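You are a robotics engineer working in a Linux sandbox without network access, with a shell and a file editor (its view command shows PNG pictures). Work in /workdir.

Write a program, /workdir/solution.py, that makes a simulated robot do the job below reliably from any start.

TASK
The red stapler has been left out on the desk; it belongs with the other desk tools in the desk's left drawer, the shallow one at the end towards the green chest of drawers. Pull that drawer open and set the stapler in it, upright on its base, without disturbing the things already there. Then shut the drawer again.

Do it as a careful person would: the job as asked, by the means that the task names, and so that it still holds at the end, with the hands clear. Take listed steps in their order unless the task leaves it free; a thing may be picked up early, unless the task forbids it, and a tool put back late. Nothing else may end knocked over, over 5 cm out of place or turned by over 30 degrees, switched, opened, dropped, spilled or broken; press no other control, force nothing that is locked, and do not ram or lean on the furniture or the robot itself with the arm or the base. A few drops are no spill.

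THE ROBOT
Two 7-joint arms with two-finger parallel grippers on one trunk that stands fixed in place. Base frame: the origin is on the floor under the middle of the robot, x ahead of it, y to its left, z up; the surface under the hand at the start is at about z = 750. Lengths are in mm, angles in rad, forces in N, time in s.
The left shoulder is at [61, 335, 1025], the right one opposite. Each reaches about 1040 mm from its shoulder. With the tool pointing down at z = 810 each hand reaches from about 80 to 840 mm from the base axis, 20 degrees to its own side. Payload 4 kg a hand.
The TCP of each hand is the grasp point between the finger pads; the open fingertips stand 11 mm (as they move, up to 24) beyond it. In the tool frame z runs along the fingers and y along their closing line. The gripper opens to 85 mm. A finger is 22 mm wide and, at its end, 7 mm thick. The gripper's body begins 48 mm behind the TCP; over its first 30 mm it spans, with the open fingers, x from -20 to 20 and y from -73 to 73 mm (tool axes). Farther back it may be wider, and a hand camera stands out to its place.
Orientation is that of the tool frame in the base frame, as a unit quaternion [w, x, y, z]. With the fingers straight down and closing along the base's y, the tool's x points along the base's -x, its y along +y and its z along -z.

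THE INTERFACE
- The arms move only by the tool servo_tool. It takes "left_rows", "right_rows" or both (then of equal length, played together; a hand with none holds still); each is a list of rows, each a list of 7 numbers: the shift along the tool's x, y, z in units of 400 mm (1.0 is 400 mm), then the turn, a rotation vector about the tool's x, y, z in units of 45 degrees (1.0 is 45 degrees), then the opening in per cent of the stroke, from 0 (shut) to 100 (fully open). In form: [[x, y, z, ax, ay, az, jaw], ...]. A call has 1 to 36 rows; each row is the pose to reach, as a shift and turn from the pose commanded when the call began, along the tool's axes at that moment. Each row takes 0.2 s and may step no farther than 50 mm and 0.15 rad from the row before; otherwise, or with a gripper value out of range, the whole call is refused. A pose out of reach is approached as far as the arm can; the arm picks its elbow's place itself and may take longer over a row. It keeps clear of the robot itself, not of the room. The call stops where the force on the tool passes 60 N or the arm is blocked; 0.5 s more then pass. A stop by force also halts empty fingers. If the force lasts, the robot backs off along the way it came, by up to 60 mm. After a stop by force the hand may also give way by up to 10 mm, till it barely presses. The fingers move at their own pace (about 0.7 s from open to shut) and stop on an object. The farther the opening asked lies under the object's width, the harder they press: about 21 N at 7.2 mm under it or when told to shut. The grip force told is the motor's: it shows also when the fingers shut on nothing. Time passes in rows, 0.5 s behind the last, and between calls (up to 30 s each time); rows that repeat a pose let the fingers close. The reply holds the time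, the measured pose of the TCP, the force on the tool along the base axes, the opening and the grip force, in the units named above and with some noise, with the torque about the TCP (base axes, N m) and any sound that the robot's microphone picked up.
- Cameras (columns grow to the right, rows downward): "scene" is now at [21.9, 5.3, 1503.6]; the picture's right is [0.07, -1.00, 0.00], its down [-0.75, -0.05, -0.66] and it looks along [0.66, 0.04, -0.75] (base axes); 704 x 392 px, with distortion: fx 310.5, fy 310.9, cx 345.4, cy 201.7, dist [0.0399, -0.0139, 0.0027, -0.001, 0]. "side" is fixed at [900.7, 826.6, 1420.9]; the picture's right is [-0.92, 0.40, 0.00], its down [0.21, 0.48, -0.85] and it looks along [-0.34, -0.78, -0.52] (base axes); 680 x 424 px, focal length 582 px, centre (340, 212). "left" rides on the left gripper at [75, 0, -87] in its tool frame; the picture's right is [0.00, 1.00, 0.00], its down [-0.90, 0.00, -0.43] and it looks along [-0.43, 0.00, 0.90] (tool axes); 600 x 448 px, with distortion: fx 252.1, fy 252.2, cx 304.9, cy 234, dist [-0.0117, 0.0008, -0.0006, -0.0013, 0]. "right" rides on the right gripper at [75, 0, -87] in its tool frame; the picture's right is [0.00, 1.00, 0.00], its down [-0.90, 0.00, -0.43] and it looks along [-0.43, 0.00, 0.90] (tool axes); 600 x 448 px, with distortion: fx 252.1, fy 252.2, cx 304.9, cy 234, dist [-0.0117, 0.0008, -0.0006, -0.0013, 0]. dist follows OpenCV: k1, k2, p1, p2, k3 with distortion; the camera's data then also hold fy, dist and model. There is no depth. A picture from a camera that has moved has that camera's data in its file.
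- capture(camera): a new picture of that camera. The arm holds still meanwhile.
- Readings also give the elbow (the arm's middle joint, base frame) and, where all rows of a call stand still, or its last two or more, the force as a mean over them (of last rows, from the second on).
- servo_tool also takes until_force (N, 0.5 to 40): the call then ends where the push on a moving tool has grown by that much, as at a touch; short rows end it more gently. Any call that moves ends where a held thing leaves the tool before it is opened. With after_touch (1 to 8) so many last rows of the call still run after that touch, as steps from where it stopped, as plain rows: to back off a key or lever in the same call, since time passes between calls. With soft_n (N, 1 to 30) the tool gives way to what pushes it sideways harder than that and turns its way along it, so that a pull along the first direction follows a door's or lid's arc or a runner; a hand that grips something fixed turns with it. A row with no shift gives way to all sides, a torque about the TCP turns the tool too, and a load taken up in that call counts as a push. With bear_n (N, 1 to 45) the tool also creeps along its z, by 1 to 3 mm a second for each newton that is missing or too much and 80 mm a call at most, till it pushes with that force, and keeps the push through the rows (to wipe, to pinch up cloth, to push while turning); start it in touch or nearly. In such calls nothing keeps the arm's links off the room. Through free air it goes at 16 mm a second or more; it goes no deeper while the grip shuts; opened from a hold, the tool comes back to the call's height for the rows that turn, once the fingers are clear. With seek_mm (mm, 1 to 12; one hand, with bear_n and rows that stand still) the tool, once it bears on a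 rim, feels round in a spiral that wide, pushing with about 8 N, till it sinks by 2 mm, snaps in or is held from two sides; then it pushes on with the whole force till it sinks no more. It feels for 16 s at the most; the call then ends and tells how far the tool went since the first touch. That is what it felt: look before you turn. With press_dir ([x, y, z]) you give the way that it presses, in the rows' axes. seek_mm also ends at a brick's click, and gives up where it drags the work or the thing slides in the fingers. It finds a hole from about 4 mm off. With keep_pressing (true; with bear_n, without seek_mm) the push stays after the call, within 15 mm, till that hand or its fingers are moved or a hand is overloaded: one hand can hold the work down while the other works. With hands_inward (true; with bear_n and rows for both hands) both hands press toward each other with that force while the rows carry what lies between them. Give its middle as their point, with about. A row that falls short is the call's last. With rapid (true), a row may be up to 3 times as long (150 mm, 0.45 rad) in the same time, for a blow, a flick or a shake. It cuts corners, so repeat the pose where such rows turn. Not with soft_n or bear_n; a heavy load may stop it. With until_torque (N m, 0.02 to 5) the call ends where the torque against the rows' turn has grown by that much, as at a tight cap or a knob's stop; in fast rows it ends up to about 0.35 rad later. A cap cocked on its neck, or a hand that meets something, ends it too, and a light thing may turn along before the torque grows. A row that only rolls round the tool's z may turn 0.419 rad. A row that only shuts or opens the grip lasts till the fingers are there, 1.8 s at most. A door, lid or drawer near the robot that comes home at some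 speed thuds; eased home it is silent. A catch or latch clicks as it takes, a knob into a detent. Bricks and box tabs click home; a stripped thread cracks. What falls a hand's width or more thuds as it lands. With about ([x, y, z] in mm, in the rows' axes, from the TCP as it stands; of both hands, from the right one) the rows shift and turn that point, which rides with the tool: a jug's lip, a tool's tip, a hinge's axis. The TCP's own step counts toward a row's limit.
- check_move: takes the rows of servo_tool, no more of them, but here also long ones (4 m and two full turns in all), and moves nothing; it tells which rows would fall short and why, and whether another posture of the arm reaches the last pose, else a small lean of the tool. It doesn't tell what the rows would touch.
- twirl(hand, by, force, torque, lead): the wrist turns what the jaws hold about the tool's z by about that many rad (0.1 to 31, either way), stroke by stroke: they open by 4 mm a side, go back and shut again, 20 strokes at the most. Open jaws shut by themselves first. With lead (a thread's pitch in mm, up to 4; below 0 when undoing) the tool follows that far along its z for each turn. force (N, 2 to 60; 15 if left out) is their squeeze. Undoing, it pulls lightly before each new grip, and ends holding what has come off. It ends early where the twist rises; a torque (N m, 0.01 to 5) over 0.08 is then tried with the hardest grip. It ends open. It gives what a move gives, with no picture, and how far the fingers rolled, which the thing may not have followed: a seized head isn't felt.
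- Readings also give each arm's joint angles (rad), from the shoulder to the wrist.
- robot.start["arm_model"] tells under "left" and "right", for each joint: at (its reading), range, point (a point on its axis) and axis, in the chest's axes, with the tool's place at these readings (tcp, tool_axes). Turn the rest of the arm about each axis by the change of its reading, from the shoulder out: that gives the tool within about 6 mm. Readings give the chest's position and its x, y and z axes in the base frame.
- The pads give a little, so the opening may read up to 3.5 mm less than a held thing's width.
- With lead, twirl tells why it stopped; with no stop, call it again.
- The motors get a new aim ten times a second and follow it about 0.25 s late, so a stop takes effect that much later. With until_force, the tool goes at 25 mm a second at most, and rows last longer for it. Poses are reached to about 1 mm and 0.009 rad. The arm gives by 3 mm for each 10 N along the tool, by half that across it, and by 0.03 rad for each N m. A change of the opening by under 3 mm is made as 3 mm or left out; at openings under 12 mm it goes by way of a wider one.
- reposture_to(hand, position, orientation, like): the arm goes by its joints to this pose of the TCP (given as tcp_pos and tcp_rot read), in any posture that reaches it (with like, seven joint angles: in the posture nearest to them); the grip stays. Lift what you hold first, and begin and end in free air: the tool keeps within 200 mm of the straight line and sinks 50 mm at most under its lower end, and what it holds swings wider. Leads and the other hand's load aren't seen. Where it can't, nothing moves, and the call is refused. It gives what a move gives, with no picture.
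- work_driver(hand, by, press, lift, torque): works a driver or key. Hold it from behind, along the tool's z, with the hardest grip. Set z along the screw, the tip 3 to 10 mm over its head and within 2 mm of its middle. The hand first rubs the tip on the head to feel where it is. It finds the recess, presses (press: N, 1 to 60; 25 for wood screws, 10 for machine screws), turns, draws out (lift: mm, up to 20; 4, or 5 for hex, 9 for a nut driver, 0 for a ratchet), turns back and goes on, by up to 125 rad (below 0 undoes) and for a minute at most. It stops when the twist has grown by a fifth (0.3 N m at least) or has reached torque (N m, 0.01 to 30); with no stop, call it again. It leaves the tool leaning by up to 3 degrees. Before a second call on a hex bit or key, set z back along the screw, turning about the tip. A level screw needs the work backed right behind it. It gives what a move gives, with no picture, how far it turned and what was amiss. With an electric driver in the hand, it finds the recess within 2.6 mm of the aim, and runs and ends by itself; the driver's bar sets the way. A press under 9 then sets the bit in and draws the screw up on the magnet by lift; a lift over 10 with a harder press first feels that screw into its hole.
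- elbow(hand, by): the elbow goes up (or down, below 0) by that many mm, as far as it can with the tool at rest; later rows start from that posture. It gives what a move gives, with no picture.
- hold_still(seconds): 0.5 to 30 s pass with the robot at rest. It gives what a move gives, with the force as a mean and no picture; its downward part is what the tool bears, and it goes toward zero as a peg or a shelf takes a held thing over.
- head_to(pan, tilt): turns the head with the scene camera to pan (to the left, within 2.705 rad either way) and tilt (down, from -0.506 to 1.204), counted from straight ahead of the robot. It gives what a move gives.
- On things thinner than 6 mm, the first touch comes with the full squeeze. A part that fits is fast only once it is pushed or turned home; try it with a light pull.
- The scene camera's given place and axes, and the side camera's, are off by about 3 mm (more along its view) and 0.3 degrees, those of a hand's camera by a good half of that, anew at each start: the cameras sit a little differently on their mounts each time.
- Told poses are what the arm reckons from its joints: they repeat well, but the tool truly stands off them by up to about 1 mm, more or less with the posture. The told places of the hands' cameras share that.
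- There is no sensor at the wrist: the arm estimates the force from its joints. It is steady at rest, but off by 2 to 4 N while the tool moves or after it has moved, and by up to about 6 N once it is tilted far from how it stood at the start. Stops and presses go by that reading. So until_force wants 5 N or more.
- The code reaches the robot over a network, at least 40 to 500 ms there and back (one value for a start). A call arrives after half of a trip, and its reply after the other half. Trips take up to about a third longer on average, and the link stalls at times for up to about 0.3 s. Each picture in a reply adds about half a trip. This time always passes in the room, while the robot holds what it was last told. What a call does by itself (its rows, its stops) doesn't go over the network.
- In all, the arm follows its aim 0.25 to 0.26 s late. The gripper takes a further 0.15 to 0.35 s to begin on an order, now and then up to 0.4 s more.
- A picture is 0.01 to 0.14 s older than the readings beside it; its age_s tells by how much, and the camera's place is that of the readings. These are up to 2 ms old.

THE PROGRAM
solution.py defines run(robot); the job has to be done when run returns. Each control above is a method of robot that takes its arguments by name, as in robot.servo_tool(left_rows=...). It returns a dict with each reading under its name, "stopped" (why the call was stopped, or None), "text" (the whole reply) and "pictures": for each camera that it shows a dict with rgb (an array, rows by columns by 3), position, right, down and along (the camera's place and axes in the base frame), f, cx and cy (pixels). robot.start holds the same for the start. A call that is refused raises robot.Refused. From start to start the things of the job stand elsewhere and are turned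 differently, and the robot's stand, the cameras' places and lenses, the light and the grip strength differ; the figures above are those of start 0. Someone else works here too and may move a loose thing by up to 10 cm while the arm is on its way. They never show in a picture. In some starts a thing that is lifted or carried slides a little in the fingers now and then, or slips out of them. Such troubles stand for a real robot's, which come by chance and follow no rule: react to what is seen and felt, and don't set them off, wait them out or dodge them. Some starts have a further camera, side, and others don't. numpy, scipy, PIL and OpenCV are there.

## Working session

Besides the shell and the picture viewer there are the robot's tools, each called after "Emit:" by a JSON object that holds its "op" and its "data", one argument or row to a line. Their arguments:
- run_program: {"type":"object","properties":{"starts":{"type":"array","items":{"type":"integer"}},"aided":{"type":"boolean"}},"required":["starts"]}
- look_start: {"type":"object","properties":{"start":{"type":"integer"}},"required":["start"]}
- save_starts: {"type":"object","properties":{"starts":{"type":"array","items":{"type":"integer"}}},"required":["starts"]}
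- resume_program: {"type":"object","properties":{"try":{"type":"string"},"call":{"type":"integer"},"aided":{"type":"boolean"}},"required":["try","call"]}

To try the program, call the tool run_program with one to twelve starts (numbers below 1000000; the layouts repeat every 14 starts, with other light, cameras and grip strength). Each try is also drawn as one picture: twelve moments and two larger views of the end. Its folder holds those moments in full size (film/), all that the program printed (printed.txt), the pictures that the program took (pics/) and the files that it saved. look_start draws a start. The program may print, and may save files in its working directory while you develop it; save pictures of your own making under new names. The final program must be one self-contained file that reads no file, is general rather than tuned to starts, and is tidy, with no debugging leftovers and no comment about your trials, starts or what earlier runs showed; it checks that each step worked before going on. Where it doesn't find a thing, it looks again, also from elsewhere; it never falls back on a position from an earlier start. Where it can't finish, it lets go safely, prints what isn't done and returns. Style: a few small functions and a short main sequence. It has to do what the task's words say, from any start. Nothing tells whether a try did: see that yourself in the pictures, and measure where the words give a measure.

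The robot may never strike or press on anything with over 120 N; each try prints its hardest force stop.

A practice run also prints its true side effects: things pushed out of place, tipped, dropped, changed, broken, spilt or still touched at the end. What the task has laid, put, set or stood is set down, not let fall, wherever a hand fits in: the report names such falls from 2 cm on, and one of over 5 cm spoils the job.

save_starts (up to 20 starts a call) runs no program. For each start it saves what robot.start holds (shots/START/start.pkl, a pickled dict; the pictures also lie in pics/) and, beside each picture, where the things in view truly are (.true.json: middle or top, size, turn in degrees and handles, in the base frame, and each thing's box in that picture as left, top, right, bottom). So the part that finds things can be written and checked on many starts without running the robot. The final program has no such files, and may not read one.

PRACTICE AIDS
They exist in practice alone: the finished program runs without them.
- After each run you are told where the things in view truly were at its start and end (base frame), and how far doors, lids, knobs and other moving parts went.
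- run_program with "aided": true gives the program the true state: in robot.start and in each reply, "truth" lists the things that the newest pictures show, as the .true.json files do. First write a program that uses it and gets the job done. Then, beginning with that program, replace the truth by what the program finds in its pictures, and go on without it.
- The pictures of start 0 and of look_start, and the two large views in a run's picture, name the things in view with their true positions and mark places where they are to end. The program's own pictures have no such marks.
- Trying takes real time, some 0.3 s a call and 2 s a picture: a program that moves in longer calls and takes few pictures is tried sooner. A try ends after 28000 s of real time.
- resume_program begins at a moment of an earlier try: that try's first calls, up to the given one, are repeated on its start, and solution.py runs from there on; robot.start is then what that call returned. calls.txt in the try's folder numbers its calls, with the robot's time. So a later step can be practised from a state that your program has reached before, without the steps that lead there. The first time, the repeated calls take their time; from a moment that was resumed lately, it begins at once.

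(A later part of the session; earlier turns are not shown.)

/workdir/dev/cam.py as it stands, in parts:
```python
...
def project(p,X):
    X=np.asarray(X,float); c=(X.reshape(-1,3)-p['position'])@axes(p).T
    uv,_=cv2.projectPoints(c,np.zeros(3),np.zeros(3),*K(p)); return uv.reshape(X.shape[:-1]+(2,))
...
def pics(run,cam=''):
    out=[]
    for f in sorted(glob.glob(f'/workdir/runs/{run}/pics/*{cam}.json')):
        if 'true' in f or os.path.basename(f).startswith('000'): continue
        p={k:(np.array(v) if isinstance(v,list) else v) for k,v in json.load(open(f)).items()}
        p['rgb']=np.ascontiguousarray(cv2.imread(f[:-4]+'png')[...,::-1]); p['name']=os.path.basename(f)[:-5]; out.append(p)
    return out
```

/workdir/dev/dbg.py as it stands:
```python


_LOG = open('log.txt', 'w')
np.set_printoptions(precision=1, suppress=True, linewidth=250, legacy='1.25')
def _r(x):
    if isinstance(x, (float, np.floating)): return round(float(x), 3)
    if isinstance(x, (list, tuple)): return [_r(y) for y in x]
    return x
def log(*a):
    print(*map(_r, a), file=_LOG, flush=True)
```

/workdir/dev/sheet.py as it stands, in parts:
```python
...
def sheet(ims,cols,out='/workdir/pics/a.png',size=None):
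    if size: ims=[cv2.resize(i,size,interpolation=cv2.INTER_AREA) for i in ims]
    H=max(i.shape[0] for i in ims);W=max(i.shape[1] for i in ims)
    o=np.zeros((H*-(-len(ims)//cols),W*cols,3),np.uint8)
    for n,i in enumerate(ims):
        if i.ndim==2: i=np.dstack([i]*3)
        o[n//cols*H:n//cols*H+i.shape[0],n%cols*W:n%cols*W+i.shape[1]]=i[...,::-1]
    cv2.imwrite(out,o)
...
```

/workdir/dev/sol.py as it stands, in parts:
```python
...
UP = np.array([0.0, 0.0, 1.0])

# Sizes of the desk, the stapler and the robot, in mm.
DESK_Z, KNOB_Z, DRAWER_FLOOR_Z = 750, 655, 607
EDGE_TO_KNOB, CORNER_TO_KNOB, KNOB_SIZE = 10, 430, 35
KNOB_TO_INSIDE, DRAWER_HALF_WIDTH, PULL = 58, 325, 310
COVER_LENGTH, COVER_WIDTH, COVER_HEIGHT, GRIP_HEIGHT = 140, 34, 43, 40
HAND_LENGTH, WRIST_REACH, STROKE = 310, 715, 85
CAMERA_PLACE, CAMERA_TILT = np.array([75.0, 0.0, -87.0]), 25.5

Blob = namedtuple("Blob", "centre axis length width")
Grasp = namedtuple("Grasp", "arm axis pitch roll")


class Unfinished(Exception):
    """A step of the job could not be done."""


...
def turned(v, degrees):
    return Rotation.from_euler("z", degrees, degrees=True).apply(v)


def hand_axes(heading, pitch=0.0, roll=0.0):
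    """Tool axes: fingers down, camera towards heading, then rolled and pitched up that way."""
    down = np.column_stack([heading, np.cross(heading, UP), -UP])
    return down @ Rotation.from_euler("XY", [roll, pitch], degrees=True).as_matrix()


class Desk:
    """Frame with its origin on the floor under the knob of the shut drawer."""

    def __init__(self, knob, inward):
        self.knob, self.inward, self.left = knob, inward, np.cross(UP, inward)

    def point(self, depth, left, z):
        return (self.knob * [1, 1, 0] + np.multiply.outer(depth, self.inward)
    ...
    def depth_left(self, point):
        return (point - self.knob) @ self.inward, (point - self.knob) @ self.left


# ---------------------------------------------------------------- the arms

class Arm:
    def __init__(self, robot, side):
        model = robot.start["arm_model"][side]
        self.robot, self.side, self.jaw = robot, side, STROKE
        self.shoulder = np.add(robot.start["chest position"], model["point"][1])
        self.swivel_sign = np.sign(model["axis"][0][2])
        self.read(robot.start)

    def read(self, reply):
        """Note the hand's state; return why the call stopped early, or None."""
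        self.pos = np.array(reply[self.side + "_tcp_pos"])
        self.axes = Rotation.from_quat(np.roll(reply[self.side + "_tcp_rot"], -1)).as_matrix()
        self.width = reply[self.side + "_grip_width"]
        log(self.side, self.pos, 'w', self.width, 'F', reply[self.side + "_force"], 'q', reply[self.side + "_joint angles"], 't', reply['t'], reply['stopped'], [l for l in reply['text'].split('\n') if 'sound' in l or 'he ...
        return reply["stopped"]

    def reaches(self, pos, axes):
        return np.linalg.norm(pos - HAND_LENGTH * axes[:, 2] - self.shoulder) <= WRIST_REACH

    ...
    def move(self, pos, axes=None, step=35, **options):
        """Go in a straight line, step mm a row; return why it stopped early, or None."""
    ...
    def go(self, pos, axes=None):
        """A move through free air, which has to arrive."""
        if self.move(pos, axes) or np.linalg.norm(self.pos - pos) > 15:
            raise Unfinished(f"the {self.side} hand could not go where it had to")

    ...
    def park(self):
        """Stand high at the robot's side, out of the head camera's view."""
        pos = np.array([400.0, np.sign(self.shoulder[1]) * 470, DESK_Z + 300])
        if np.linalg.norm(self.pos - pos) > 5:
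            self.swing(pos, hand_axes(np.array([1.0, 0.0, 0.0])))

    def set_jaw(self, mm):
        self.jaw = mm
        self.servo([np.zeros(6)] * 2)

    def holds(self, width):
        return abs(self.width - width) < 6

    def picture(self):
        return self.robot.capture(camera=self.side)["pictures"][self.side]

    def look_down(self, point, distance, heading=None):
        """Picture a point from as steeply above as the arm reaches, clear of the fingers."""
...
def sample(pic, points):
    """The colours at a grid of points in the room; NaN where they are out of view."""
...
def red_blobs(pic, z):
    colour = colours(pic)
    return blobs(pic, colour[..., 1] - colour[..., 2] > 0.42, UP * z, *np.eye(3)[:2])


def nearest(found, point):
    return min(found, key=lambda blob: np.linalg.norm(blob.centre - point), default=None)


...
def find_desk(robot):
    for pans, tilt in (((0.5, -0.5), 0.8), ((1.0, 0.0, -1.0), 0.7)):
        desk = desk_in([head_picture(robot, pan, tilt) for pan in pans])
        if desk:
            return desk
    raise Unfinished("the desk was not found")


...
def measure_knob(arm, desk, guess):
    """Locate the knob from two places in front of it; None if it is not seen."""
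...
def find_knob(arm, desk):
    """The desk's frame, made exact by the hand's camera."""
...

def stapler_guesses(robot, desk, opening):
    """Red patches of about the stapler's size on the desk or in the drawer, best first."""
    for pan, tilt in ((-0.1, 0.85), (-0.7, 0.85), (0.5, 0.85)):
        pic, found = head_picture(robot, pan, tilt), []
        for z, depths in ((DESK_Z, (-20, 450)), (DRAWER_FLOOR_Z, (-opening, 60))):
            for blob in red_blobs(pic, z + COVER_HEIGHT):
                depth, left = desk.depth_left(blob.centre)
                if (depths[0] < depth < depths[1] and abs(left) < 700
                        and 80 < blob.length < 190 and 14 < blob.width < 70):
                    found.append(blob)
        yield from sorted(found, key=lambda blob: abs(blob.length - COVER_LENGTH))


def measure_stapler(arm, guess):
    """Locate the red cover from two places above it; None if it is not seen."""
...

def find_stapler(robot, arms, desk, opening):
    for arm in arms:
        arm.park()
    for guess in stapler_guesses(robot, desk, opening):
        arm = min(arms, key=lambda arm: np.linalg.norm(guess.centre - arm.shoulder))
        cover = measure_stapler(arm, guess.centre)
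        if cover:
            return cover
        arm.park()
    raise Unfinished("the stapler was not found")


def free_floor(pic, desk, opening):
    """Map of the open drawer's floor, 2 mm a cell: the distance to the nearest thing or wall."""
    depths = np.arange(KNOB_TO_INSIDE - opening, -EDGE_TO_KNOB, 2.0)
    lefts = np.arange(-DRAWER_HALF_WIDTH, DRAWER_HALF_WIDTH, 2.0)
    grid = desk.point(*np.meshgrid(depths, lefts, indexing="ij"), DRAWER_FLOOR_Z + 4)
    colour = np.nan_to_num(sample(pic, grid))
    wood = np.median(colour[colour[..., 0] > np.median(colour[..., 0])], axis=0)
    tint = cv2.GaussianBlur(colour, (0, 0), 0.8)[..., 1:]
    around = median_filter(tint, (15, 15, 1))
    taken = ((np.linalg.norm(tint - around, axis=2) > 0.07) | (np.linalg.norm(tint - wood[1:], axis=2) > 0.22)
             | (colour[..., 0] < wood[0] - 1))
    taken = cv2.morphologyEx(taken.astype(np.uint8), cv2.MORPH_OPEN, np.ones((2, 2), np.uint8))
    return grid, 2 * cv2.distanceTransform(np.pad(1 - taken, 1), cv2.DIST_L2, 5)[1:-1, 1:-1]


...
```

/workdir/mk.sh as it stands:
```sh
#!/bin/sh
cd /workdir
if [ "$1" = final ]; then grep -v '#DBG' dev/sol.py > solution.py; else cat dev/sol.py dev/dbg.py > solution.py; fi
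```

```bash
cd /workdir && cp dev/sol.py dev/sol_v1.py && python - <<'EOF'
s=open('dev/sol.py').read()
def rep(a,b,n=1):
    global s
    assert s.count(a)>=1,a
    s=s.replace(a,b)
def between(a,b,new):
    global s
    i=s.index(a); j=s.index(b,i) if b else len(s)
    s=s[:i]+new+s[j:]
between('# Sizes of the desk','class Unfinished','''# Sizes of the desk, the stapler and the robot, in mm.
DESK_Z, KNOB_Z, DRAWER_FLOOR_Z, DRAWER_RIM_Z = 750, 655, 607, 712
EDGE_TO_KNOB, CORNER_TO_KNOB, KNOB_SIZE = 10, 430, 35
KNOB_TO_INSIDE, DRAWER_HALF_WIDTH, PULL = 58, 325, 340
COVER_LENGTH, COVER_WIDTH, COVER_HEIGHT, GRIP_HEIGHT, LIFT = 140, 34, 43, 40, 25
HAND_LENGTH, WRIST_REACH, STROKE = 310, 715, 85
CAMERA_PLACE, CAMERA_TILT = np.array([75.0, 0.0, -87.0]), 25.5
HAND_CORNERS = np.array([(x, side * y, z) for side in (-1, 1) for x, y, z in (
    (0, 45, 15), (20, 70, -48), (-20, 70, -48), (115, 25, -75), (-60, 35, -75), (-60, 45, -130), (-55, 45, -200))])

Blob = namedtuple("Blob", "centre axis length width")
Grasp = namedtuple("Grasp", "arm point axis pitch roll")


''')
rep('''    def __init__(self, knob, inward):
        self.knob, self.inward, self.left = knob, inward, np.cross(UP, inward)
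''','''    def __init__(self, knob, inward):
        self.knob, self.inward, self.left = knob, inward, np.cross(UP, inward)
        self.opening = 0.0
''')
rep('''        return (point - self.knob) @ self.inward, (point - self.knob) @ self.left
''','''        return (point - self.knob) @ self.inward, (point - self.knob) @ self.left

    def has_room(self, pos, axes):
        """Whether a hand at pos is clear of the desk's edge and of the open drawer's walls."""
        corners = pos[..., None, :] + HAND_CORNERS @ axes.T
        depth, left = self.depth_left(corners)
        inside = (depth > KNOB_TO_INSIDE - self.opening + 10) & (abs(left) < DRAWER_HALF_WIDTH - 10)
        return (((corners[..., 2] > DESK_Z + 5) | (depth < -EDGE_TO_KNOB - 25))
                & ((corners[..., 2] > DRAWER_RIM_Z + 10) | inside)).all(axis=-1)


def at_height(point, z):
    return point * [1, 1, 0] + z * UP
''')
rep('def stapler_guesses(robot, desk, opening):','def stapler_guesses(robot, desk):')
rep('(-opening, 60)','(-desk.opening, 60)')
rep('def find_stapler(robot, arms, desk, opening):','def find_stapler(robot, arms, desk):')
rep('stapler_guesses(robot, desk, opening)','stapler_guesses(robot, desk)')
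between('def free_floor','',r'''def free_floor(pic, desk):
    """Map of the open drawer's floor, 2 mm a cell: the distance to the nearest thing or wall."""
    depths = np.arange(KNOB_TO_INSIDE - desk.opening, -EDGE_TO_KNOB, 2.0)
    lefts = np.arange(-DRAWER_HALF_WIDTH, DRAWER_HALF_WIDTH, 2.0)
    grid = desk.point(*np.meshgrid(depths, lefts, indexing="ij"), DRAWER_FLOOR_Z)
    colour = np.nan_to_num(sample(pic, grid + 4 * UP))
    wood = np.median(colour[colour[..., 0] > np.median(colour[..., 0])], axis=0)
    tint = cv2.GaussianBlur(colour, (0, 0), 0.8)[..., 1:]
    taken = ((np.linalg.norm(tint - median_filter(tint, (15, 15, 1)), axis=2) > 0.07)
             | (np.linalg.norm(tint - wood[1:], axis=2) > 0.22) | (colour[..., 0] < wood[0] - 1))
    labels = cv2.connectedComponents(taken.astype(np.uint8))[1]
    taken &= np.bincount(labels.ravel())[labels] > 40
    return grid, 2 * cv2.distanceTransform(np.pad(np.uint8(~taken), 1), cv2.DIST_L2, 5)[1:-1, 1:-1]


def find_spot(desk, floor, pitch=0, roll=0):
    """The place and heading in the drawer with the most room for the stapler and the fingers, or None."""
    (grid, room), spots = floor, []
    for heading, order in ((desk.inward, 1), (desk.left, -1), (-desk.left, -1)):
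        margin = np.minimum(*(cv2.erode(room, np.ones(cells[::order], np.uint8), borderValue=0)
                              for cells in ((75, 19), (11, 37))))
        margin *= desk.has_room(grid + GRIP_HEIGHT * UP, hand_axes(heading, pitch, roll))
        ease = cv2.blur(margin, (5, 5))
        spots.append((ease.max(), grid.reshape(-1, 3)[ease.argmax()], heading))
    log('spots', [(s[0], desk.depth_left(s[1])) for s in spots])  #DBG
    return next(((place, heading) for margin, place, heading in spots if margin > 15), None)


def survey_drawer(arm, desk):
    for distance, aside in ((450, 0), (400, -60), (400, 60)):
        middle = desk.point(185 - desk.opening, aside, DRAWER_FLOOR_Z)
        floor = free_floor(arm.look_down(middle, distance, desk.inward), desk)
        if find_spot(desk, floor):
            return floor
    raise Unfinished("no free place was seen in the drawer")


# ---------------------------------------------------------------- the drawer

def knob_pose(desk, opening, back=0):
    """The hand on the knob: nearly level under the desk's edge, steeper as the drawer comes out."""
    axes = hand_axes(desk.inward, np.interp(opening, [60, PULL], [80, 40]))
    return desk.knob - (opening + back) * desk.inward - 7 * axes[:, 2], axes


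def above_knob(desk):
    return desk.point(-desk.opening - 25, 0, DESK_Z + 70), hand_axes(desk.inward, 10)


def slide_drawer(arm, desk, legs):
    """Grip the knob, take it through legs of (opening, step, force limit) and let go."""
    arm.jaw = 60
    arm.go(*knob_pose(desk, desk.opening, back=25))
    arm.move(*knob_pose(desk, desk.opening), step=6, until_force=10)
    arm.set_jaw(0)
    for opening, step, force in legs:
        if not arm.holds(KNOB_SIZE):
            break
        stopped = arm.move(*knob_pose(desk, opening), step=step, until_force=force)
        desk.opening = max(0, -desk.depth_left(arm.pos + 7 * arm.axes[:, 2])[0])
        if stopped:
            break
    arm.set_jaw(60)
    arm.go(arm.pos - 20 * desk.inward)


def open_drawer(arm, desk):
    for _ in range(3):
        slide_drawer(arm, desk, [(opening, 10, 25) for opening in (60, PULL) if opening > desk.opening])
        if desk.opening > PULL - 30:
            return arm.go(*above_knob(desk))
    raise Unfinished("the drawer did not come open")


def shut_drawer(arm, desk):
    arm.go(*above_knob(desk))
    for _ in range(3):
        slide_drawer(arm, desk, [leg for leg in ((60, 10, 25), (8, 10, 25), (-8, 1.5, 12)) if leg[0] < desk.opening])
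        knob = measure_knob(arm, desk, desk.knob - desk.opening * desk.inward)
        if knob is not None:
            desk.opening = -desk.depth_left(knob)[0]
            log('opening', desk.opening)  #DBG
            if desk.opening < 3:
                return
    raise Unfinished("the drawer could not be shut")


# ---------------------------------------------------------------- the stapler

def ground(point):
    """What lies under a point: the desk's top or the drawer's floor."""
    return at_height(point, DESK_Z if point[2] > DESK_Z else DRAWER_FLOOR_Z)


def stands(cover):
    return abs(cover.centre[2] - ground(cover.centre)[2] - COVER_HEIGHT) < 11 and cover.width > 28


def plan_grasp(arms, desk, cover):
    """The most upright grip across the cover that an arm reaches and has room for, or None."""
    point = ground(cover.centre) + GRIP_HEIGHT * UP
    leans = sorted(product(range(0, 52, 3), range(-30, 31, 3)), key=lambda lean: lean[0] + 2 * abs(lean[1]))
    for (pitch, roll), arm in product(leans, sorted(arms, key=lambda arm: np.linalg.norm(point - arm.shoulder))):
        axis = cover.axis * np.sign(cover.axis @ (point - arm.shoulder))
        axes = hand_axes(axis, pitch, roll)
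        if (arm.reaches(point + LIFT * UP, axes) and arm.reaches(point - 70 * axes[:, 2], axes)
                and desk.has_room(point, axes)):
            return Grasp(arm, point, axis, pitch, roll)
    return None


def in_line(grasp):
    """Whether the hand's camera shows the cover lying as the grasp expects it."""
    found = red_blobs(grasp.arm.picture(), grasp.point[2] + COVER_HEIGHT - GRIP_HEIGHT)
    seen = nearest([blob for blob in found if blob.length > 70], grasp.point)
    if seen is None:
        log('still None')  #DBG
        return False
    offset = seen.centre - grasp.point
    log('still', offset @ grasp.axis + (seen.length - COVER_LENGTH) / 2, offset @ np.cross(UP, grasp.axis), seen.axis @ grasp.axis, seen.length, seen.width)  #DBG
    return (abs(offset @ grasp.axis + (seen.length - COVER_LENGTH) / 2) < 18
            and abs(offset @ np.cross(UP, grasp.axis)) < 9 and abs(seen.axis @ grasp.axis) > np.cos(np.radians(7)))


def pick_up(grasp):
    arm, axes = grasp.arm, hand_axes(grasp.axis, grasp.pitch, grasp.roll)
    above = grasp.point - 70 * axes[:, 2]
    arm.jaw = 75
    arm.go(at_height(above, max(above[2], DESK_Z + 70)), axes)
    arm.go(above)
    if in_line(grasp) and not arm.move(grasp.point, axes, step=8, until_force=8) and in_line(grasp):
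        arm.set_jaw(0)
        return arm.holds(COVER_WIDTH) and not arm.move(grasp.point + LIFT * UP, step=8) and arm.holds(COVER_WIDTH)
    return False


def plan_carry(grasp, desk, floor):
    """Where to set the stapler down, the way there and the hand's axes.

    If this grip does not suit the drawer, it is a place on the desk at which a better one can be had.
    """
    arm, high = grasp.arm, DESK_Z + GRIP_HEIGHT + LIFT
    spot = find_spot(desk, floor, grasp.pitch, grasp.roll / 2) if abs(grasp.roll) <= 15 else None
    near = desk.point(90, np.clip(desk.depth_left(arm.shoulder)[1], -300, 100), DESK_Z)
    place, heading = spot or (near, grasp.axis)
    path = [place + (GRIP_HEIGHT + LIFT) * UP]
    if spot and grasp.point[2] > DESK_Z:
        path = [desk.point(70, desk.depth_left(place)[1], high), at_height(place, high)] + path
    elif not spot and grasp.point[2] < DESK_Z:
        path = [desk.point(-170, desk.depth_left(grasp.point)[1], z) for z in (grasp.point[2] + LIFT, high)] + path
    return place, path, hand_axes(heading, grasp.pitch, grasp.roll / 2)


def deliver(arm, place, path, axes):
    """Carry the stapler along the path and lower it onto place; whether its base came to rest there."""
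    if any(arm.move(point, axes, step=20) or not arm.holds(COVER_WIDTH) for point in path):
        return False
    for _ in range(2):
        arm.move(place + (GRIP_HEIGHT - 1) * UP, axes, step=3, until_force=7)
        if arm.pos[2] < place[2] + GRIP_HEIGHT + 12:
            return arm.holds(COVER_WIDTH)
    return False


def move_stapler(grasp, desk, floor):
    """Pick the stapler up and set it down; return where, or None. A blocked way leads back."""
    arm, result = grasp.arm, None
    if pick_up(grasp):
        start = arm.pos, arm.axes
        place, path, axes = plan_carry(grasp, desk, floor)
        if deliver(arm, place, path, axes):
            result = place
        elif arm.holds(COVER_WIDTH):
            arm.go(at_height(arm.pos, max(point[2] for point in path)))
            deliver(arm, ground(grasp.point), [at_height(start[0], arm.pos[2]), start[0]], start[1])
    arm.picture()  #DBG
    if arm.jaw == 0:
        arm.set_jaw(56)
    arm.go(arm.pos - 50 * arm.axes[:, 2])
    arm.go(at_height(arm.pos, max(arm.pos[2], DESK_Z + 110)))
    return result


def stow_stapler(robot, arms, desk, floor):
    cover = find_stapler(robot, arms, desk)
    for _ in range(8):
        log('cover', cover, np.degrees(np.arctan2(cover.axis[1], cover.axis[0])), desk.depth_left(cover.centre))  #DBG
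        grasp = plan_grasp(arms, desk, cover) if stands(cover) else None
        if grasp is None:
            cover = find_stapler(robot, arms, desk)
            if stands(cover) and cover.centre[2] < DESK_Z:
                return
            continue
        log('grasp', grasp.arm.side, grasp[1:])  #DBG
        for arm in arms:
            if arm is not grasp.arm:
                arm.park()
        place = move_stapler(grasp, desk, floor)
        guess = cover.centre if place is None else place + COVER_HEIGHT * UP
        cover = measure_stapler(grasp.arm, guess) or find_stapler(robot, arms, desk)
        if place is not None and place[2] < DESK_Z and np.linalg.norm(cover.centre - guess) < 35 and stands(cover):
            log('final', cover, desk.depth_left(cover.centre))  #DBG
            return
    raise Unfinished("the stapler could not be set upright into the drawer")


# ---------------------------------------------------------------- the job

def let_go(arm):
    """Lower what the hand holds until it rests, open the fingers and draw back."""
    if arm.jaw == 0:
        if arm.holds(COVER_WIDTH):
            arm.move(at_height(arm.pos, DRAWER_FLOOR_Z + GRIP_HEIGHT), step=5, until_force=8)
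        arm.set_jaw(56)
        arm.move(arm.pos - 50 * arm.axes[:, 2])


def run(robot):
    arms = [Arm(robot, side) for side in ("left", "right")]
    to_do = ["open the drawer", "set the stapler in it", "shut the drawer"]
    try:
        for arm in arms:
            arm.park()
        desk = find_desk(robot)
        log('desk', desk.knob, np.degrees(np.arctan2(desk.inward[1], desk.inward[0])))  #DBG
        puller = min(arms, key=lambda arm: np.linalg.norm(desk.point(-HAND_LENGTH, 0, KNOB_Z) - arm.shoulder))
        desk = find_knob(puller, desk)
        open_drawer(puller, desk)
        log('opened', desk.opening)  #DBG
        to_do.pop(0)
        stow_stapler(robot, arms, desk, survey_drawer(puller, desk))
        to_do.pop(0)
        for arm in arms:
            arm.park()
        shut_drawer(puller, desk)
        print("The stapler stands in the drawer, and the drawer is shut.")
    except (Unfinished, robot.Refused) as trouble:
        for arm in arms:
            let_go(arm)
        print(f"Stopped, as {trouble}. Not done: {', '.join(to_do)}.")
''')
open('dev/sol.py','w').write(s)
EOF
cat > dev/t5.py <<'EOF'
import sys,re,glob,os; from cam import *; from sheet import sheet
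import sol
sol.log=lambda *a: print(*[np.round(np.r_[x[0],x[1]]) for x in a[1]])
def nums(s): return np.array([float(x) for x in re.findall(r'-?\d+\.?\d*',s)])
def case(run):
    L=open(f'/workdir/runs/{run}/log.txt').read().split('\n')
    ang=nums([l for l in L if l.startswith('desk')][0])[3]
    knob=nums([l for l in L if l.startswith('intersect')][0])[:3]
    desk=sol.Desk(knob,sol.turned([1,0,0],ang))
    o=[l for l in L if l.startswith('opened')]; desk.opening=nums(o[0])[0] if o else 310
    ps=[p for p in pics(run) if 'scene' not in p['name']]
    p=[p for p in ps if p['along'][2]<-0.7][0]
    return p,desk
if __name__=='__main__':
  ims=[]
  for run in sys.argv[1:]:
    p,desk=case(run)
    grid,room=sol.free_floor(p,desk); print(run,end=' '); s=sol.find_spot(desk,(grid,room))
    uv=project(p,grid).astype(np.float32)
    im=cv2.remap(p['rgb'],uv,None,cv2.INTER_LINEAR)[::-1,::-1]
    m=im.copy(); m[room[::-1,::-1]==0]=(255,0,255)
    ims+=[cv2.resize(m,None,fx=1.5,fy=1.5)]
  sheet(ims,3)
  for pitch in (9,18,24,30,36,45): print(pitch,end=' '); sol.find_spot(desk,(grid,room),pitch,7)
EOF
cd dev && python t5.py $(cd ../runs; ls -d 007*)
```

```text
007_start0 [  24. -156. -239.] [  18. -110. -231.] [   6. -110. -195.]
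007_start1 [  24. -156. -239.] [  21. -110. -229.] [  10. -110. -195.]
007_start10 [  24. -156. -239.] [  18. -110. -231.] [   6. -110. -195.]
007_start11 [  24. -156. -239.] [  19. -110. -231.] [  10. -110. -195.]
007_start12 [  25. -154. -237.] [  20. -110. -231.] [   8. -110. -195.]
007_start2 [  24. -156. -239.] [  17. -110. -221.] [   4. -110. -195.]
007_start4 [  24. -156. -239.] [  20. -110. -231.] [   4. -110. -195.]
007_start5 [  24. -156. -241.] [  21. -110. -229.] [   8. -110. -195.]
007_start6 [  24. -156. -241.] [  19. -110. -231.] [   6. -110. -195.]
007_start7 [  25. -154. -231.] [  20. -110. -229.] [   7. -110. -195.]
007_start8 [  24. -156. -239.] [  20. -110. -231.] [   8. -110. -195.]
007_start9 [  26. -154. -233.] [  24. -110. -227.] [   3. -110. -195.]
9 [  38. -142. -235.] [  21. -116. -229.] [  26. -104. -223.]
18 [  46. -132. -235.] [  21. -116. -229.] [  26. -104. -223.]
24 [  46. -132. -235.] [  20. -116. -225.] [  25. -106. -225.]
30 [  46. -132. -235.] [  17. -116. -221.] [  25. -106. -225.]
36 [  28. -112. -235.] [   0. -252. -325.] [  25. -106. -225.]
45 [  18. -102. -235.] [   0. -252. -325.] [  24. -108. -225.]
```

View /workdir/pics/a.png

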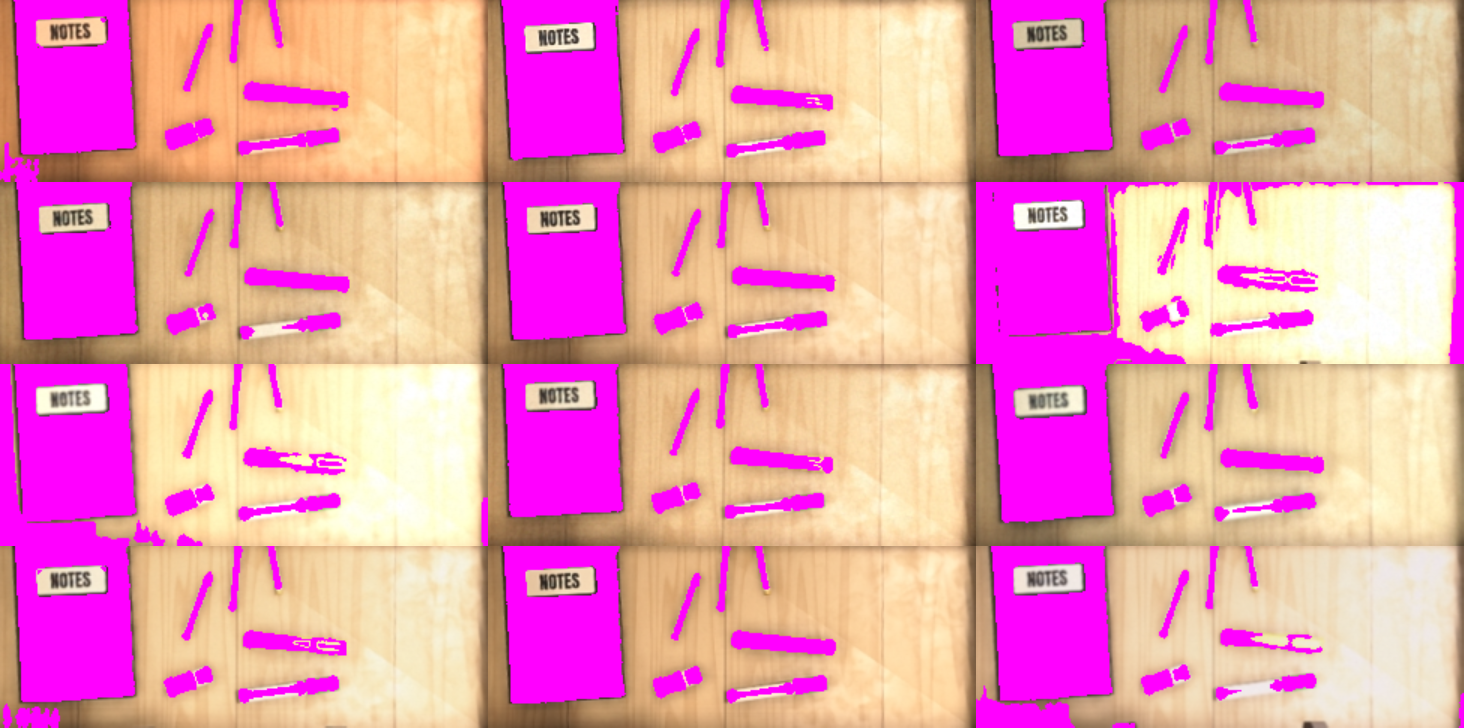

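```bash
cd /workdir && sed -i 's/if abs(grasp.roll) <= 15 else None/if grasp.pitch <= 30 and abs(grasp.roll) <= 15 else None/' dev/sol.py && ./mk.sh && python -c "import ast;ast.parse(open('solution.py').read())" && cat > dev/sum.sh <<'EOF'
#!/bin/sh
cd /workdir
for d in runs/$1*; do echo "$d $(grep -h '^opened' $d/log.txt | cut -c1-12) $(grep -h '^grasp\|^still\|^final\|^opening\|held thing\|passed its limit\|blocked' $d/log.txt | sed -E 's/^grasp (.)[a-z]* .*\), ([0-9-]+), ([0-9-]+)\]/G\1(\2,\3)/; s/^still (-?[0-9]+)\.[0-9]* (-?[0-9]+)\..*/s(\1,\2)/; s/^final .*\] \[(-?[0-9]+)\.[0-9]*, (-?[0-9]+)\..*/F(\1,\2)/; s/^opening (.{4}).*/o\1/; s/^[a-z]* (\[[^]]*\]).*held thing.*/LOST\1/; s/^[a-z]* (\[[^]]*\]).*passed its limit.*/HIT\1/' | tr '\n' ' ') $(cat $d/printed.txt | grep -v 'The stapler stands')"; done
EOF
chmod +x dev/sum.sh
```

```text
(no output)
```

Emit:
{"op": "run_program", "data": {
  "starts": [14,15,16,17,18,19,20,21,22,24,26,27]
}}

```text
start 14: the program ran to its end; ended at 167 s after 86 calls; force stops 0; side effects: none; picture: runs/008_start14/film.png
truly, at the start (base frame, mm): desk left drawer middle [893.0, -175.0, 633.0], slid to 0.0 (shut 0.0, open 380.0); stapler middle [788.0, -326.0, 766.0], turned -144.0 degrees; stapler arm middle [787.0, -327.0, 791.0], turned to -0.0 degrees (shut 0.0, open 9.0)
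truly, at the end (base frame, mm): desk left drawer middle [893.0, -175.0, 633.0], slid to 0.0 (shut 0.0, open 380.0); stapler middle [700.0, -320.0, 623.0], turned 136.0 degrees; pen middle [598.0, -633.0, 755.0], turned -65.0 degrees; stapler arm middle [699.0, -319.0, 648.0], turned to -0.0 degrees (shut 0.0, open 9.0); pencil middle [569.0, -689.0, 754.0], turned -53.0 degrees; coaster middle [488.0, -742.0, 753.0], turned -135.0 degrees
truly, parts that move: desk left drawer slides from 0 (shut) to 380 (open) mm: 0 at the start, 0 to 336.2 on the way, 0 at the end; stapler arm turns from 0 (shut) to 9 (open) degrees: -0 at the start, -0 to -0 on the way, -0 at the end; notebook cover turns from 0 (shut) to 175 (open) degrees: -0 at the start, -0 to -0 on the way, -0 at the end; hole punch lever turns from 0 (shut) to 16 (open) degrees: -0 at the start, -0 to -0 on the way, -0 at the end
The stapler stands in the drawer, and the drawer is shut.

start 15: the program ran to its end; ended at 143 s after 63 calls; force stops 0; side effects: none; picture: runs/008_start15/film.png
truly, at the start (base frame, mm): desk left drawer middle [964.0, -246.0, 633.0], slid to 0.0 (shut 0.0, open 380.0); stapler middle [784.0, -199.0, 766.0], turned -148.0 degrees; stapler arm middle [783.0, -199.0, 791.0], turned to -0.0 degrees (shut 0.0, open 9.0)
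truly, at the end (base frame, mm): desk left drawer middle [964.0, -246.0, 633.0], slid to 0.0 (shut 0.0, open 380.0); stapler middle [772.0, -387.0, 623.0], turned 134.0 degrees; stapler arm middle [771.0, -386.0, 648.0], turned to -0.0 degrees (shut 0.0, open 9.0)
truly, parts that move: desk left drawer slides from 0 (shut) to 380 (open) mm: 0 at the start, 0 to 339.6 on the way, 0 at the end; stapler arm turns from 0 (shut) to 9 (open) degrees: -0 at the start, -0 to 0.2 on the way, -0 at the end; notebook cover turns from 0 (shut) to 175 (open) degrees: -0 at the start, -0 to -0 on the way, -0 at the end; hole punch lever turns from 0 (shut) to 16 (open) degrees: -0 at the start, -0 to -0 on the way, -0 at the end
The stapler stands in the drawer, and the drawer is shut.

start 16: the program ran to its end; ended at 141 s after 63 calls; force stops 0; side effects: none; picture: runs/008_start16/film.png
truly, at the start (base frame, mm): desk left drawer middle [928.0, -210.0, 633.0], slid to 0.0 (shut 0.0, open 380.0); stapler middle [806.0, -147.0, 766.0], turned -48.0 degrees; stapler arm middle [807.0, -148.0, 791.0], turned to -0.0 degrees (shut 0.0, open 9.0); pen middle [640.0, -626.0, 755.0], turned -65.0 degrees; pencil middle [612.0, -682.0, 754.0], turned -53.0 degrees; index card middle [806.0, -580.0, 750.0], its own corners [[820.0, -507.0, 750.0], [735.0, -601.0, 750.0], [792.0, -652.0, 750.0], [877.0, -558.0, 750.0]], 100% lying open
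truly, at the end (base frame, mm): desk left drawer middle [928.0, -210.0, 633.0], slid to 0.1 (shut 0.0, open 380.0); stapler middle [734.0, -355.0, 623.0], turned -44.0 degrees; stapler arm middle [735.0, -356.0, 648.0], turned to -0.0 degrees (shut 0.0, open 9.0); pen middle [640.0, -626.0, 755.0], turned -65.0 degrees; pencil middle [612.0, -682.0, 754.0], turned -53.0 degrees; coaster middle [523.0, -778.0, 753.0], turned -135.0 degrees
truly, parts that move: desk left drawer slides from 0 (shut) to 380 (open) mm: 0 at the start, 0 to 340.4 on the way, 0.1 at the end; stapler arm turns from 0 (shut) to 9 (open) degrees: -0 at the start, -0 to 0.4 on the way, -0 at the end; notebook cover turns from 0 (shut) to 175 (open) degrees: -0 at the start, -0 to -0 on the way, -0 at the end; hole punch lever turns from 0 (shut) to 16 (open) degrees: -0 at the start, -0 to -0 on the way, -0 at the end
The stapler stands in the drawer, and the drawer is shut.

start 17: the program ran to its end; ended at 146 s after 63 calls; force stops 0; side effects: none; picture: runs/008_start17/film.png
truly, at the start (base frame, mm): desk left drawer middle [964.0, -246.0, 633.0], slid to 0.0 (shut 0.0, open 380.0); stapler middle [693.0, -416.0, 766.0], turned 128.0 degrees; stapler arm middle [692.0, -415.0, 791.0], turned to -0.0 degrees (shut 0.0, open 9.0); pen middle [669.0, -703.0, 755.0], turned -65.0 degrees; index card middle [842.0, -615.0, 750.0], its own corners [[856.0, -542.0, 750.0], [771.0, -637.0, 750.0], [827.0, -688.0, 750.0], [912.0, -593.0, 750.0]], 100% lying open; pencil middle [641.0, -759.0, 754.0], turned -53.0 degrees
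truly, at the end (base frame, mm): desk left drawer middle [964.0, -246.0, 633.0], slid to 0.0 (shut 0.0, open 380.0); stapler middle [778.0, -385.0, 623.0], turned 135.0 degrees; stapler arm middle [777.0, -383.0, 648.0], turned to -0.0 degrees (shut 0.0, open 9.0)
truly, parts that move: desk left drawer slides from 0 (shut) to 380 (open) mm: 0 at the start, 0 to 337.4 on the way, 0 at the end; stapler arm turns from 0 (shut) to 9 (open) degrees: -0 at the start, -0 to -0 on the way, -0 at the end; notebook cover turns from 0 (shut) to 175 (open) degrees: -0 at the start, -0 to -0 on the way, -0 at the end; hole punch lever turns from 0 (shut) to 16 (open) degrees: -0 at the start, -0 to -0 on the way, -0 at the end
The stapler stands in the drawer, and the drawer is shut.

start 18: the program ran to its end; ended at 171 s after 80 calls; force stops 0; side effects: none; picture: runs/008_start18/film.png
truly, at the start (base frame, mm): desk left drawer middle [964.0, -175.0, 633.0], slid to 0.0 (shut 0.0, open 380.0); stapler middle [922.0, -8.0, 766.0], turned -176.0 degrees
truly, at the end (base frame, mm): desk left drawer middle [964.0, -175.0, 633.0], slid to 0.0 (shut 0.0, open 380.0); stapler middle [775.0, -316.0, 623.0], turned 135.0 degrees; stapler arm middle [774.0, -315.0, 648.0], turned to -0.0 degrees (shut 0.0, open 9.0); pen middle [673.0, -628.0, 755.0], turned -65.0 degrees; coaster middle [559.0, -742.0, 753.0], turned -135.0 degrees; pencil middle [645.0, -684.0, 754.0], turned -53.0 degrees
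truly, parts that move: desk left drawer slides from 0 (shut) to 380 (open) mm: 0 at the start, 0 to 335.8 on the way, 0 at the end; stapler arm turns from 0 (shut) to 9 (open) degrees: -0 at the start, -0 to 0.1 on the way, -0 at the end; notebook cover turns from 0 (shut) to 175 (open) degrees: -0 at the start, -0 to -0 on the way, -0 at the end; hole punch lever turns from 0 (shut) to 16 (open) degrees: -0 at the start, -0 to -0 on the way, -0 at the end
The stapler stands in the drawer, and the drawer is shut.

start 19: the program ran to its end; ended at 144 s after 63 calls; force stops 0; side effects: none; picture: runs/008_start19/film.png
truly, at the start (base frame, mm): desk left drawer middle [964.0, -246.0, 633.0], slid to 0.0 (shut 0.0, open 380.0); stapler middle [693.0, -328.0, 766.0], turned -165.0 degrees; stapler arm middle [692.0, -328.0, 791.0], turned to -0.0 degrees (shut 0.0, open 9.0)
truly, at the end (base frame, mm): desk left drawer middle [964.0, -246.0, 633.0], slid to 0.0 (shut 0.0, open 380.0); stapler middle [771.0, -388.0, 623.0], turned 136.0 degrees; stapler arm middle [770.0, -387.0, 648.0], turned to -0.0 degrees (shut 0.0, open 9.0)
truly, parts that move: desk left drawer slides from 0 (shut) to 380 (open) mm: 0 at the start, 0 to 338.6 on the way, 0 at the end; stapler arm turns from 0 (shut) to 9 (open) degrees: -0 at the start, -0 to -0 on the way, -0 at the end; notebook cover turns from 0 (shut) to 175 (open) degrees: -0 at the start, -0 to -0 on the way, -0 at the end; hole punch lever turns from 0 (shut) to 16 (open) degrees: -0 at the start, -0 to -0 on the way, -0 at the end
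The stapler stands in the drawer, and the drawer is shut.

start 20: the program ran to its end; ended at 145 s after 63 calls; force stops 0; side effects: none; picture: runs/008_start20/film.png
truly, at the start (base frame, mm): desk left drawer middle [928.0, -210.0, 633.0], slid to 0.0 (shut 0.0, open 380.0); stapler middle [724.0, -423.0, 766.0], turned 38.0 degrees; stapler arm middle [725.0, -422.0, 791.0], turned to -0.0 degrees (shut 0.0, open 9.0); pen middle [644.0, -657.0, 755.0], turned -65.0 degrees; pencil middle [615.0, -714.0, 754.0], turned -53.0 degrees; index card middle [806.0, -580.0, 750.0], its own corners [[820.0, -507.0, 750.0], [735.0, -601.0, 750.0], [792.0, -652.0, 750.0], [877.0, -558.0, 750.0]], 100% lying open; coaster middle [523.0, -778.0, 753.0], turned -135.0 degrees
truly, at the end (base frame, mm): desk left drawer middle [928.0, -210.0, 633.0], slid to 0.0 (shut 0.0, open 380.0); stapler middle [735.0, -352.0, 623.0], turned -45.0 degrees; stapler arm middle [736.0, -353.0, 648.0], turned to -0.0 degrees (shut 0.0, open 9.0); pen middle [644.0, -657.0, 755.0], turned -65.0 degrees; pencil middle [615.0, -714.0, 754.0], turned -53.0 degrees; coaster middle [523.0, -778.0, 753.0], turned -135.0 degrees
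truly, parts that move: desk left drawer slides from 0 (shut) to 380 (open) mm: 0 at the start, 0 to 337.8 on the way, 0 at the end; stapler arm turns from 0 (shut) to 9 (open) degrees: -0 at the start, -0 to 0.5 on the way, -0 at the end; notebook cover turns from 0 (shut) to 175 (open) degrees: -0 at the start, -0 to -0 on the way, -0 at the end; hole punch lever turns from 0 (shut) to 16 (open) degrees: -0 at the start, -0 to -0 on the way, -0 at the end
The stapler stands in the drawer, and the drawer is shut.

start 21: the program ran to its end; ended at 219 s after 109 calls; force stops 0; side effects: none; picture: runs/008_start21/film.png
truly, at the start (base frame, mm): desk left drawer middle [964.0, -246.0, 633.0], slid to 0.0 (shut 0.0, open 380.0); stapler middle [748.0, -175.0, 766.0], turned 45.0 degrees; stapler arm middle [749.0, -174.0, 791.0], turned to -0.0 degrees (shut 0.0, open 9.0); pen middle [716.0, -656.0, 755.0], turned -65.0 degrees
truly, at the end (base frame, mm): desk left drawer middle [964.0, -246.0, 633.0], slid to 0.0 (shut 0.0, open 380.0); stapler middle [772.0, -391.0, 623.0], turned -45.0 degrees; stapler arm middle [773.0, -392.0, 648.0], turned to -0.0 degrees (shut 0.0, open 9.0)
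truly, parts that move: desk left drawer slides from 0 (shut) to 380 (open) mm: 0 at the start, 0 to 335.9 on the way, 0 at the end; stapler arm turns from 0 (shut) to 9 (open) degrees: -0 at the start, -0 to 2.6 on the way, -0 at the end; notebook cover turns from 0 (shut) to 175 (open) degrees: -0 at the start, -0 to -0 on the way, -0 at the end; hole punch lever turns from 0 (shut) to 16 (open) degrees: -0 at the start, -0 to -0 on the way, -0 at the end
The stapler stands in the drawer, and the drawer is shut.

start 22: the program ran to its end; ended at 139 s after 63 calls; force stops 0; side effects: none; picture: runs/008_start22/film.png
truly, at the start (base frame, mm): desk left drawer middle [964.0, -246.0, 633.0], slid to 0.0 (shut 0.0, open 380.0); stapler middle [837.0, -358.0, 766.0], turned -112.0 degrees; stapler arm middle [837.0, -359.0, 791.0], turned to -0.0 degrees (shut 0.0, open 9.0); pen middle [674.0, -660.0, 755.0], turned -65.0 degrees; pencil middle [646.0, -716.0, 754.0], turned -53.0 degrees
truly, at the end (base frame, mm): desk left drawer middle [964.0, -246.0, 633.0], slid to 0.0 (shut 0.0, open 380.0); stapler middle [772.0, -385.0, 623.0], turned 136.0 degrees; stapler arm middle [771.0, -384.0, 648.0], turned to -0.0 degrees (shut 0.0, open 9.0); pen middle [674.0, -660.0, 755.0], turned -65.0 degrees
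truly, parts that move: desk left drawer slides from 0 (shut) to 380 (open) mm: 0 at the start, 0 to 334.5 on the way, 0 at the end; stapler arm turns from 0 (shut) to 9 (open) degrees: -0 at the start, -0 to 0.8 on the way, -0 at the end; notebook cover turns from 0 (shut) to 175 (open) degrees: -0 at the start, -0 to -0 on the way, -0 at the end; hole punch lever turns from 0 (shut) to 16 (open) degrees: -0 at the start, -0 to -0 on the way, -0 at the end
The stapler stands in the drawer, and the drawer is shut.

start 24: the program ran to its end; ended at 153 s after 70 calls; force stops 0; side effects: none; picture: runs/008_start24/film.png
truly, at the start (base frame, mm): desk left drawer middle [928.0, -140.0, 633.0], slid to 0.0 (shut 0.0, open 380.0); stapler middle [798.0, -44.0, 766.0], turned -145.0 degrees; stapler arm middle [797.0, -45.0, 791.0], turned to -0.0 degrees (shut 0.0, open 9.0)
truly, at the end (base frame, mm): desk left drawer middle [928.0, -140.0, 633.0], slid to 0.0 (shut 0.0, open 380.0); stapler middle [735.0, -282.0, 623.0], turned 135.0 degrees; pen middle [627.0, -603.0, 755.0], turned -65.0 degrees; stapler arm middle [734.0, -281.0, 648.0], turned to -0.0 degrees (shut 0.0, open 9.0); coaster middle [523.0, -707.0, 753.0], turned -135.0 degrees; pencil middle [599.0, -660.0, 754.0], turned -53.0 degrees
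truly, parts that move: desk left drawer slides from 0 (shut) to 380 (open) mm: 0 at the start, 0 to 334.3 on the way, 0 at the end; stapler arm turns from 0 (shut) to 9 (open) degrees: -0 at the start, -0 to -0 on the way, -0 at the end; notebook cover turns from 0 (shut) to 175 (open) degrees: -0 at the start, -0 to -0 on the way, -0 at the end; hole punch lever turns from 0 (shut) to 16 (open) degrees: -0 at the start, -0 to -0 on the way, -0 at the end
The stapler stands in the drawer, and the drawer is shut.

start 26: the program ran to its end; ended at 155 s after 74 calls; force stops 0; side effects: none; picture: runs/008_start26/film.png
truly, at the start (base frame, mm): desk left drawer middle [955.0, 157.0, 633.0], slid to 0.0 (shut 0.0, open 380.0); stapler middle [830.0, -215.0, 766.0], turned -11.0 degrees; stapler arm middle [831.0, -215.0, 791.0], turned to -0.0 degrees (shut 0.0, open 9.0)
truly, at the end (base frame, mm): desk left drawer middle [955.0, 157.0, 633.0], slid to 0.0 (shut 0.0, open 380.0); stapler middle [919.0, -80.0, 623.0], turned 0.0 degrees; stapler arm middle [921.0, -80.0, 648.0], turned to -0.0 degrees (shut 0.0, open 9.0)
truly, parts that move: desk left drawer slides from 0 (shut) to 380 (open) mm: 0 at the start, 0 to 339.2 on the way, 0 at the end; stapler arm turns from 0 (shut) to 9 (open) degrees: -0 at the start, -0 to 6.2 on the way, -0 at the end; notebook cover turns from 0 (shut) to 175 (open) degrees: -0 at the start, -0 to -0 on the way, -0 at the end; hole punch lever turns from 0 (shut) to 16 (open) degrees: -0 at the start, -0 to -0 on the way, -0 at the end; desk right drawer slides from 0 (shut) to 380 (open) mm: 0 at the start, 0 to 0 on the way, 0 at the end
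The stapler stands in the drawer, and the drawer is shut.

start 27: the program ran to its end; ended at 146 s after 63 calls; force stops 0; side effects: none; picture: runs/008_start27/film.png
truly, at the start (base frame, mm): desk left drawer middle [964.0, -175.0, 633.0], slid to 0.0 (shut 0.0, open 380.0); stapler middle [723.0, -260.0, 766.0], turned -64.0 degrees; stapler arm middle [724.0, -261.0, 791.0], turned to -0.0 degrees (shut 0.0, open 9.0); pen middle [674.0, -627.0, 755.0], turned -65.0 degrees; pencil middle [646.0, -684.0, 754.0], turned -53.0 degrees; index card middle [841.0, -544.0, 750.0], its own corners [[856.0, -472.0, 750.0], [771.0, -566.0, 750.0], [827.0, -617.0, 750.0], [912.0, -523.0, 750.0]], 100% lying open
truly, at the end (base frame, mm): desk left drawer middle [964.0, -175.0, 633.0], slid to 0.0 (shut 0.0, open 380.0); stapler middle [771.0, -316.0, 623.0], turned -45.0 degrees; stapler arm middle [772.0, -317.0, 648.0], turned to -0.0 degrees (shut 0.0, open 9.0); pen middle [674.0, -627.0, 755.0], turned -65.0 degrees; coaster middle [559.0, -742.0, 753.0], turned -135.0 degrees; pencil middle [646.0, -684.0, 754.0], turned -53.0 degrees
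truly, parts that move: desk left drawer slides from 0 (shut) to 380 (open) mm: 0 at the start, 0 to 337.3 on the way, 0 at the end; stapler arm turns from 0 (shut) to 9 (open) degrees: -0 at the start, -0 to -0 on the way, -0 at the end; notebook cover turns from 0 (shut) to 175 (open) degrees: -0 at the start, -0 to -0 on the way, -0 at the end; hole punch lever turns from 0 (shut) to 16 (open) degrees: -0 at the start, -0 to -0 on the way, -0 at the end
The stapler stands in the drawer, and the drawer is shut.
```

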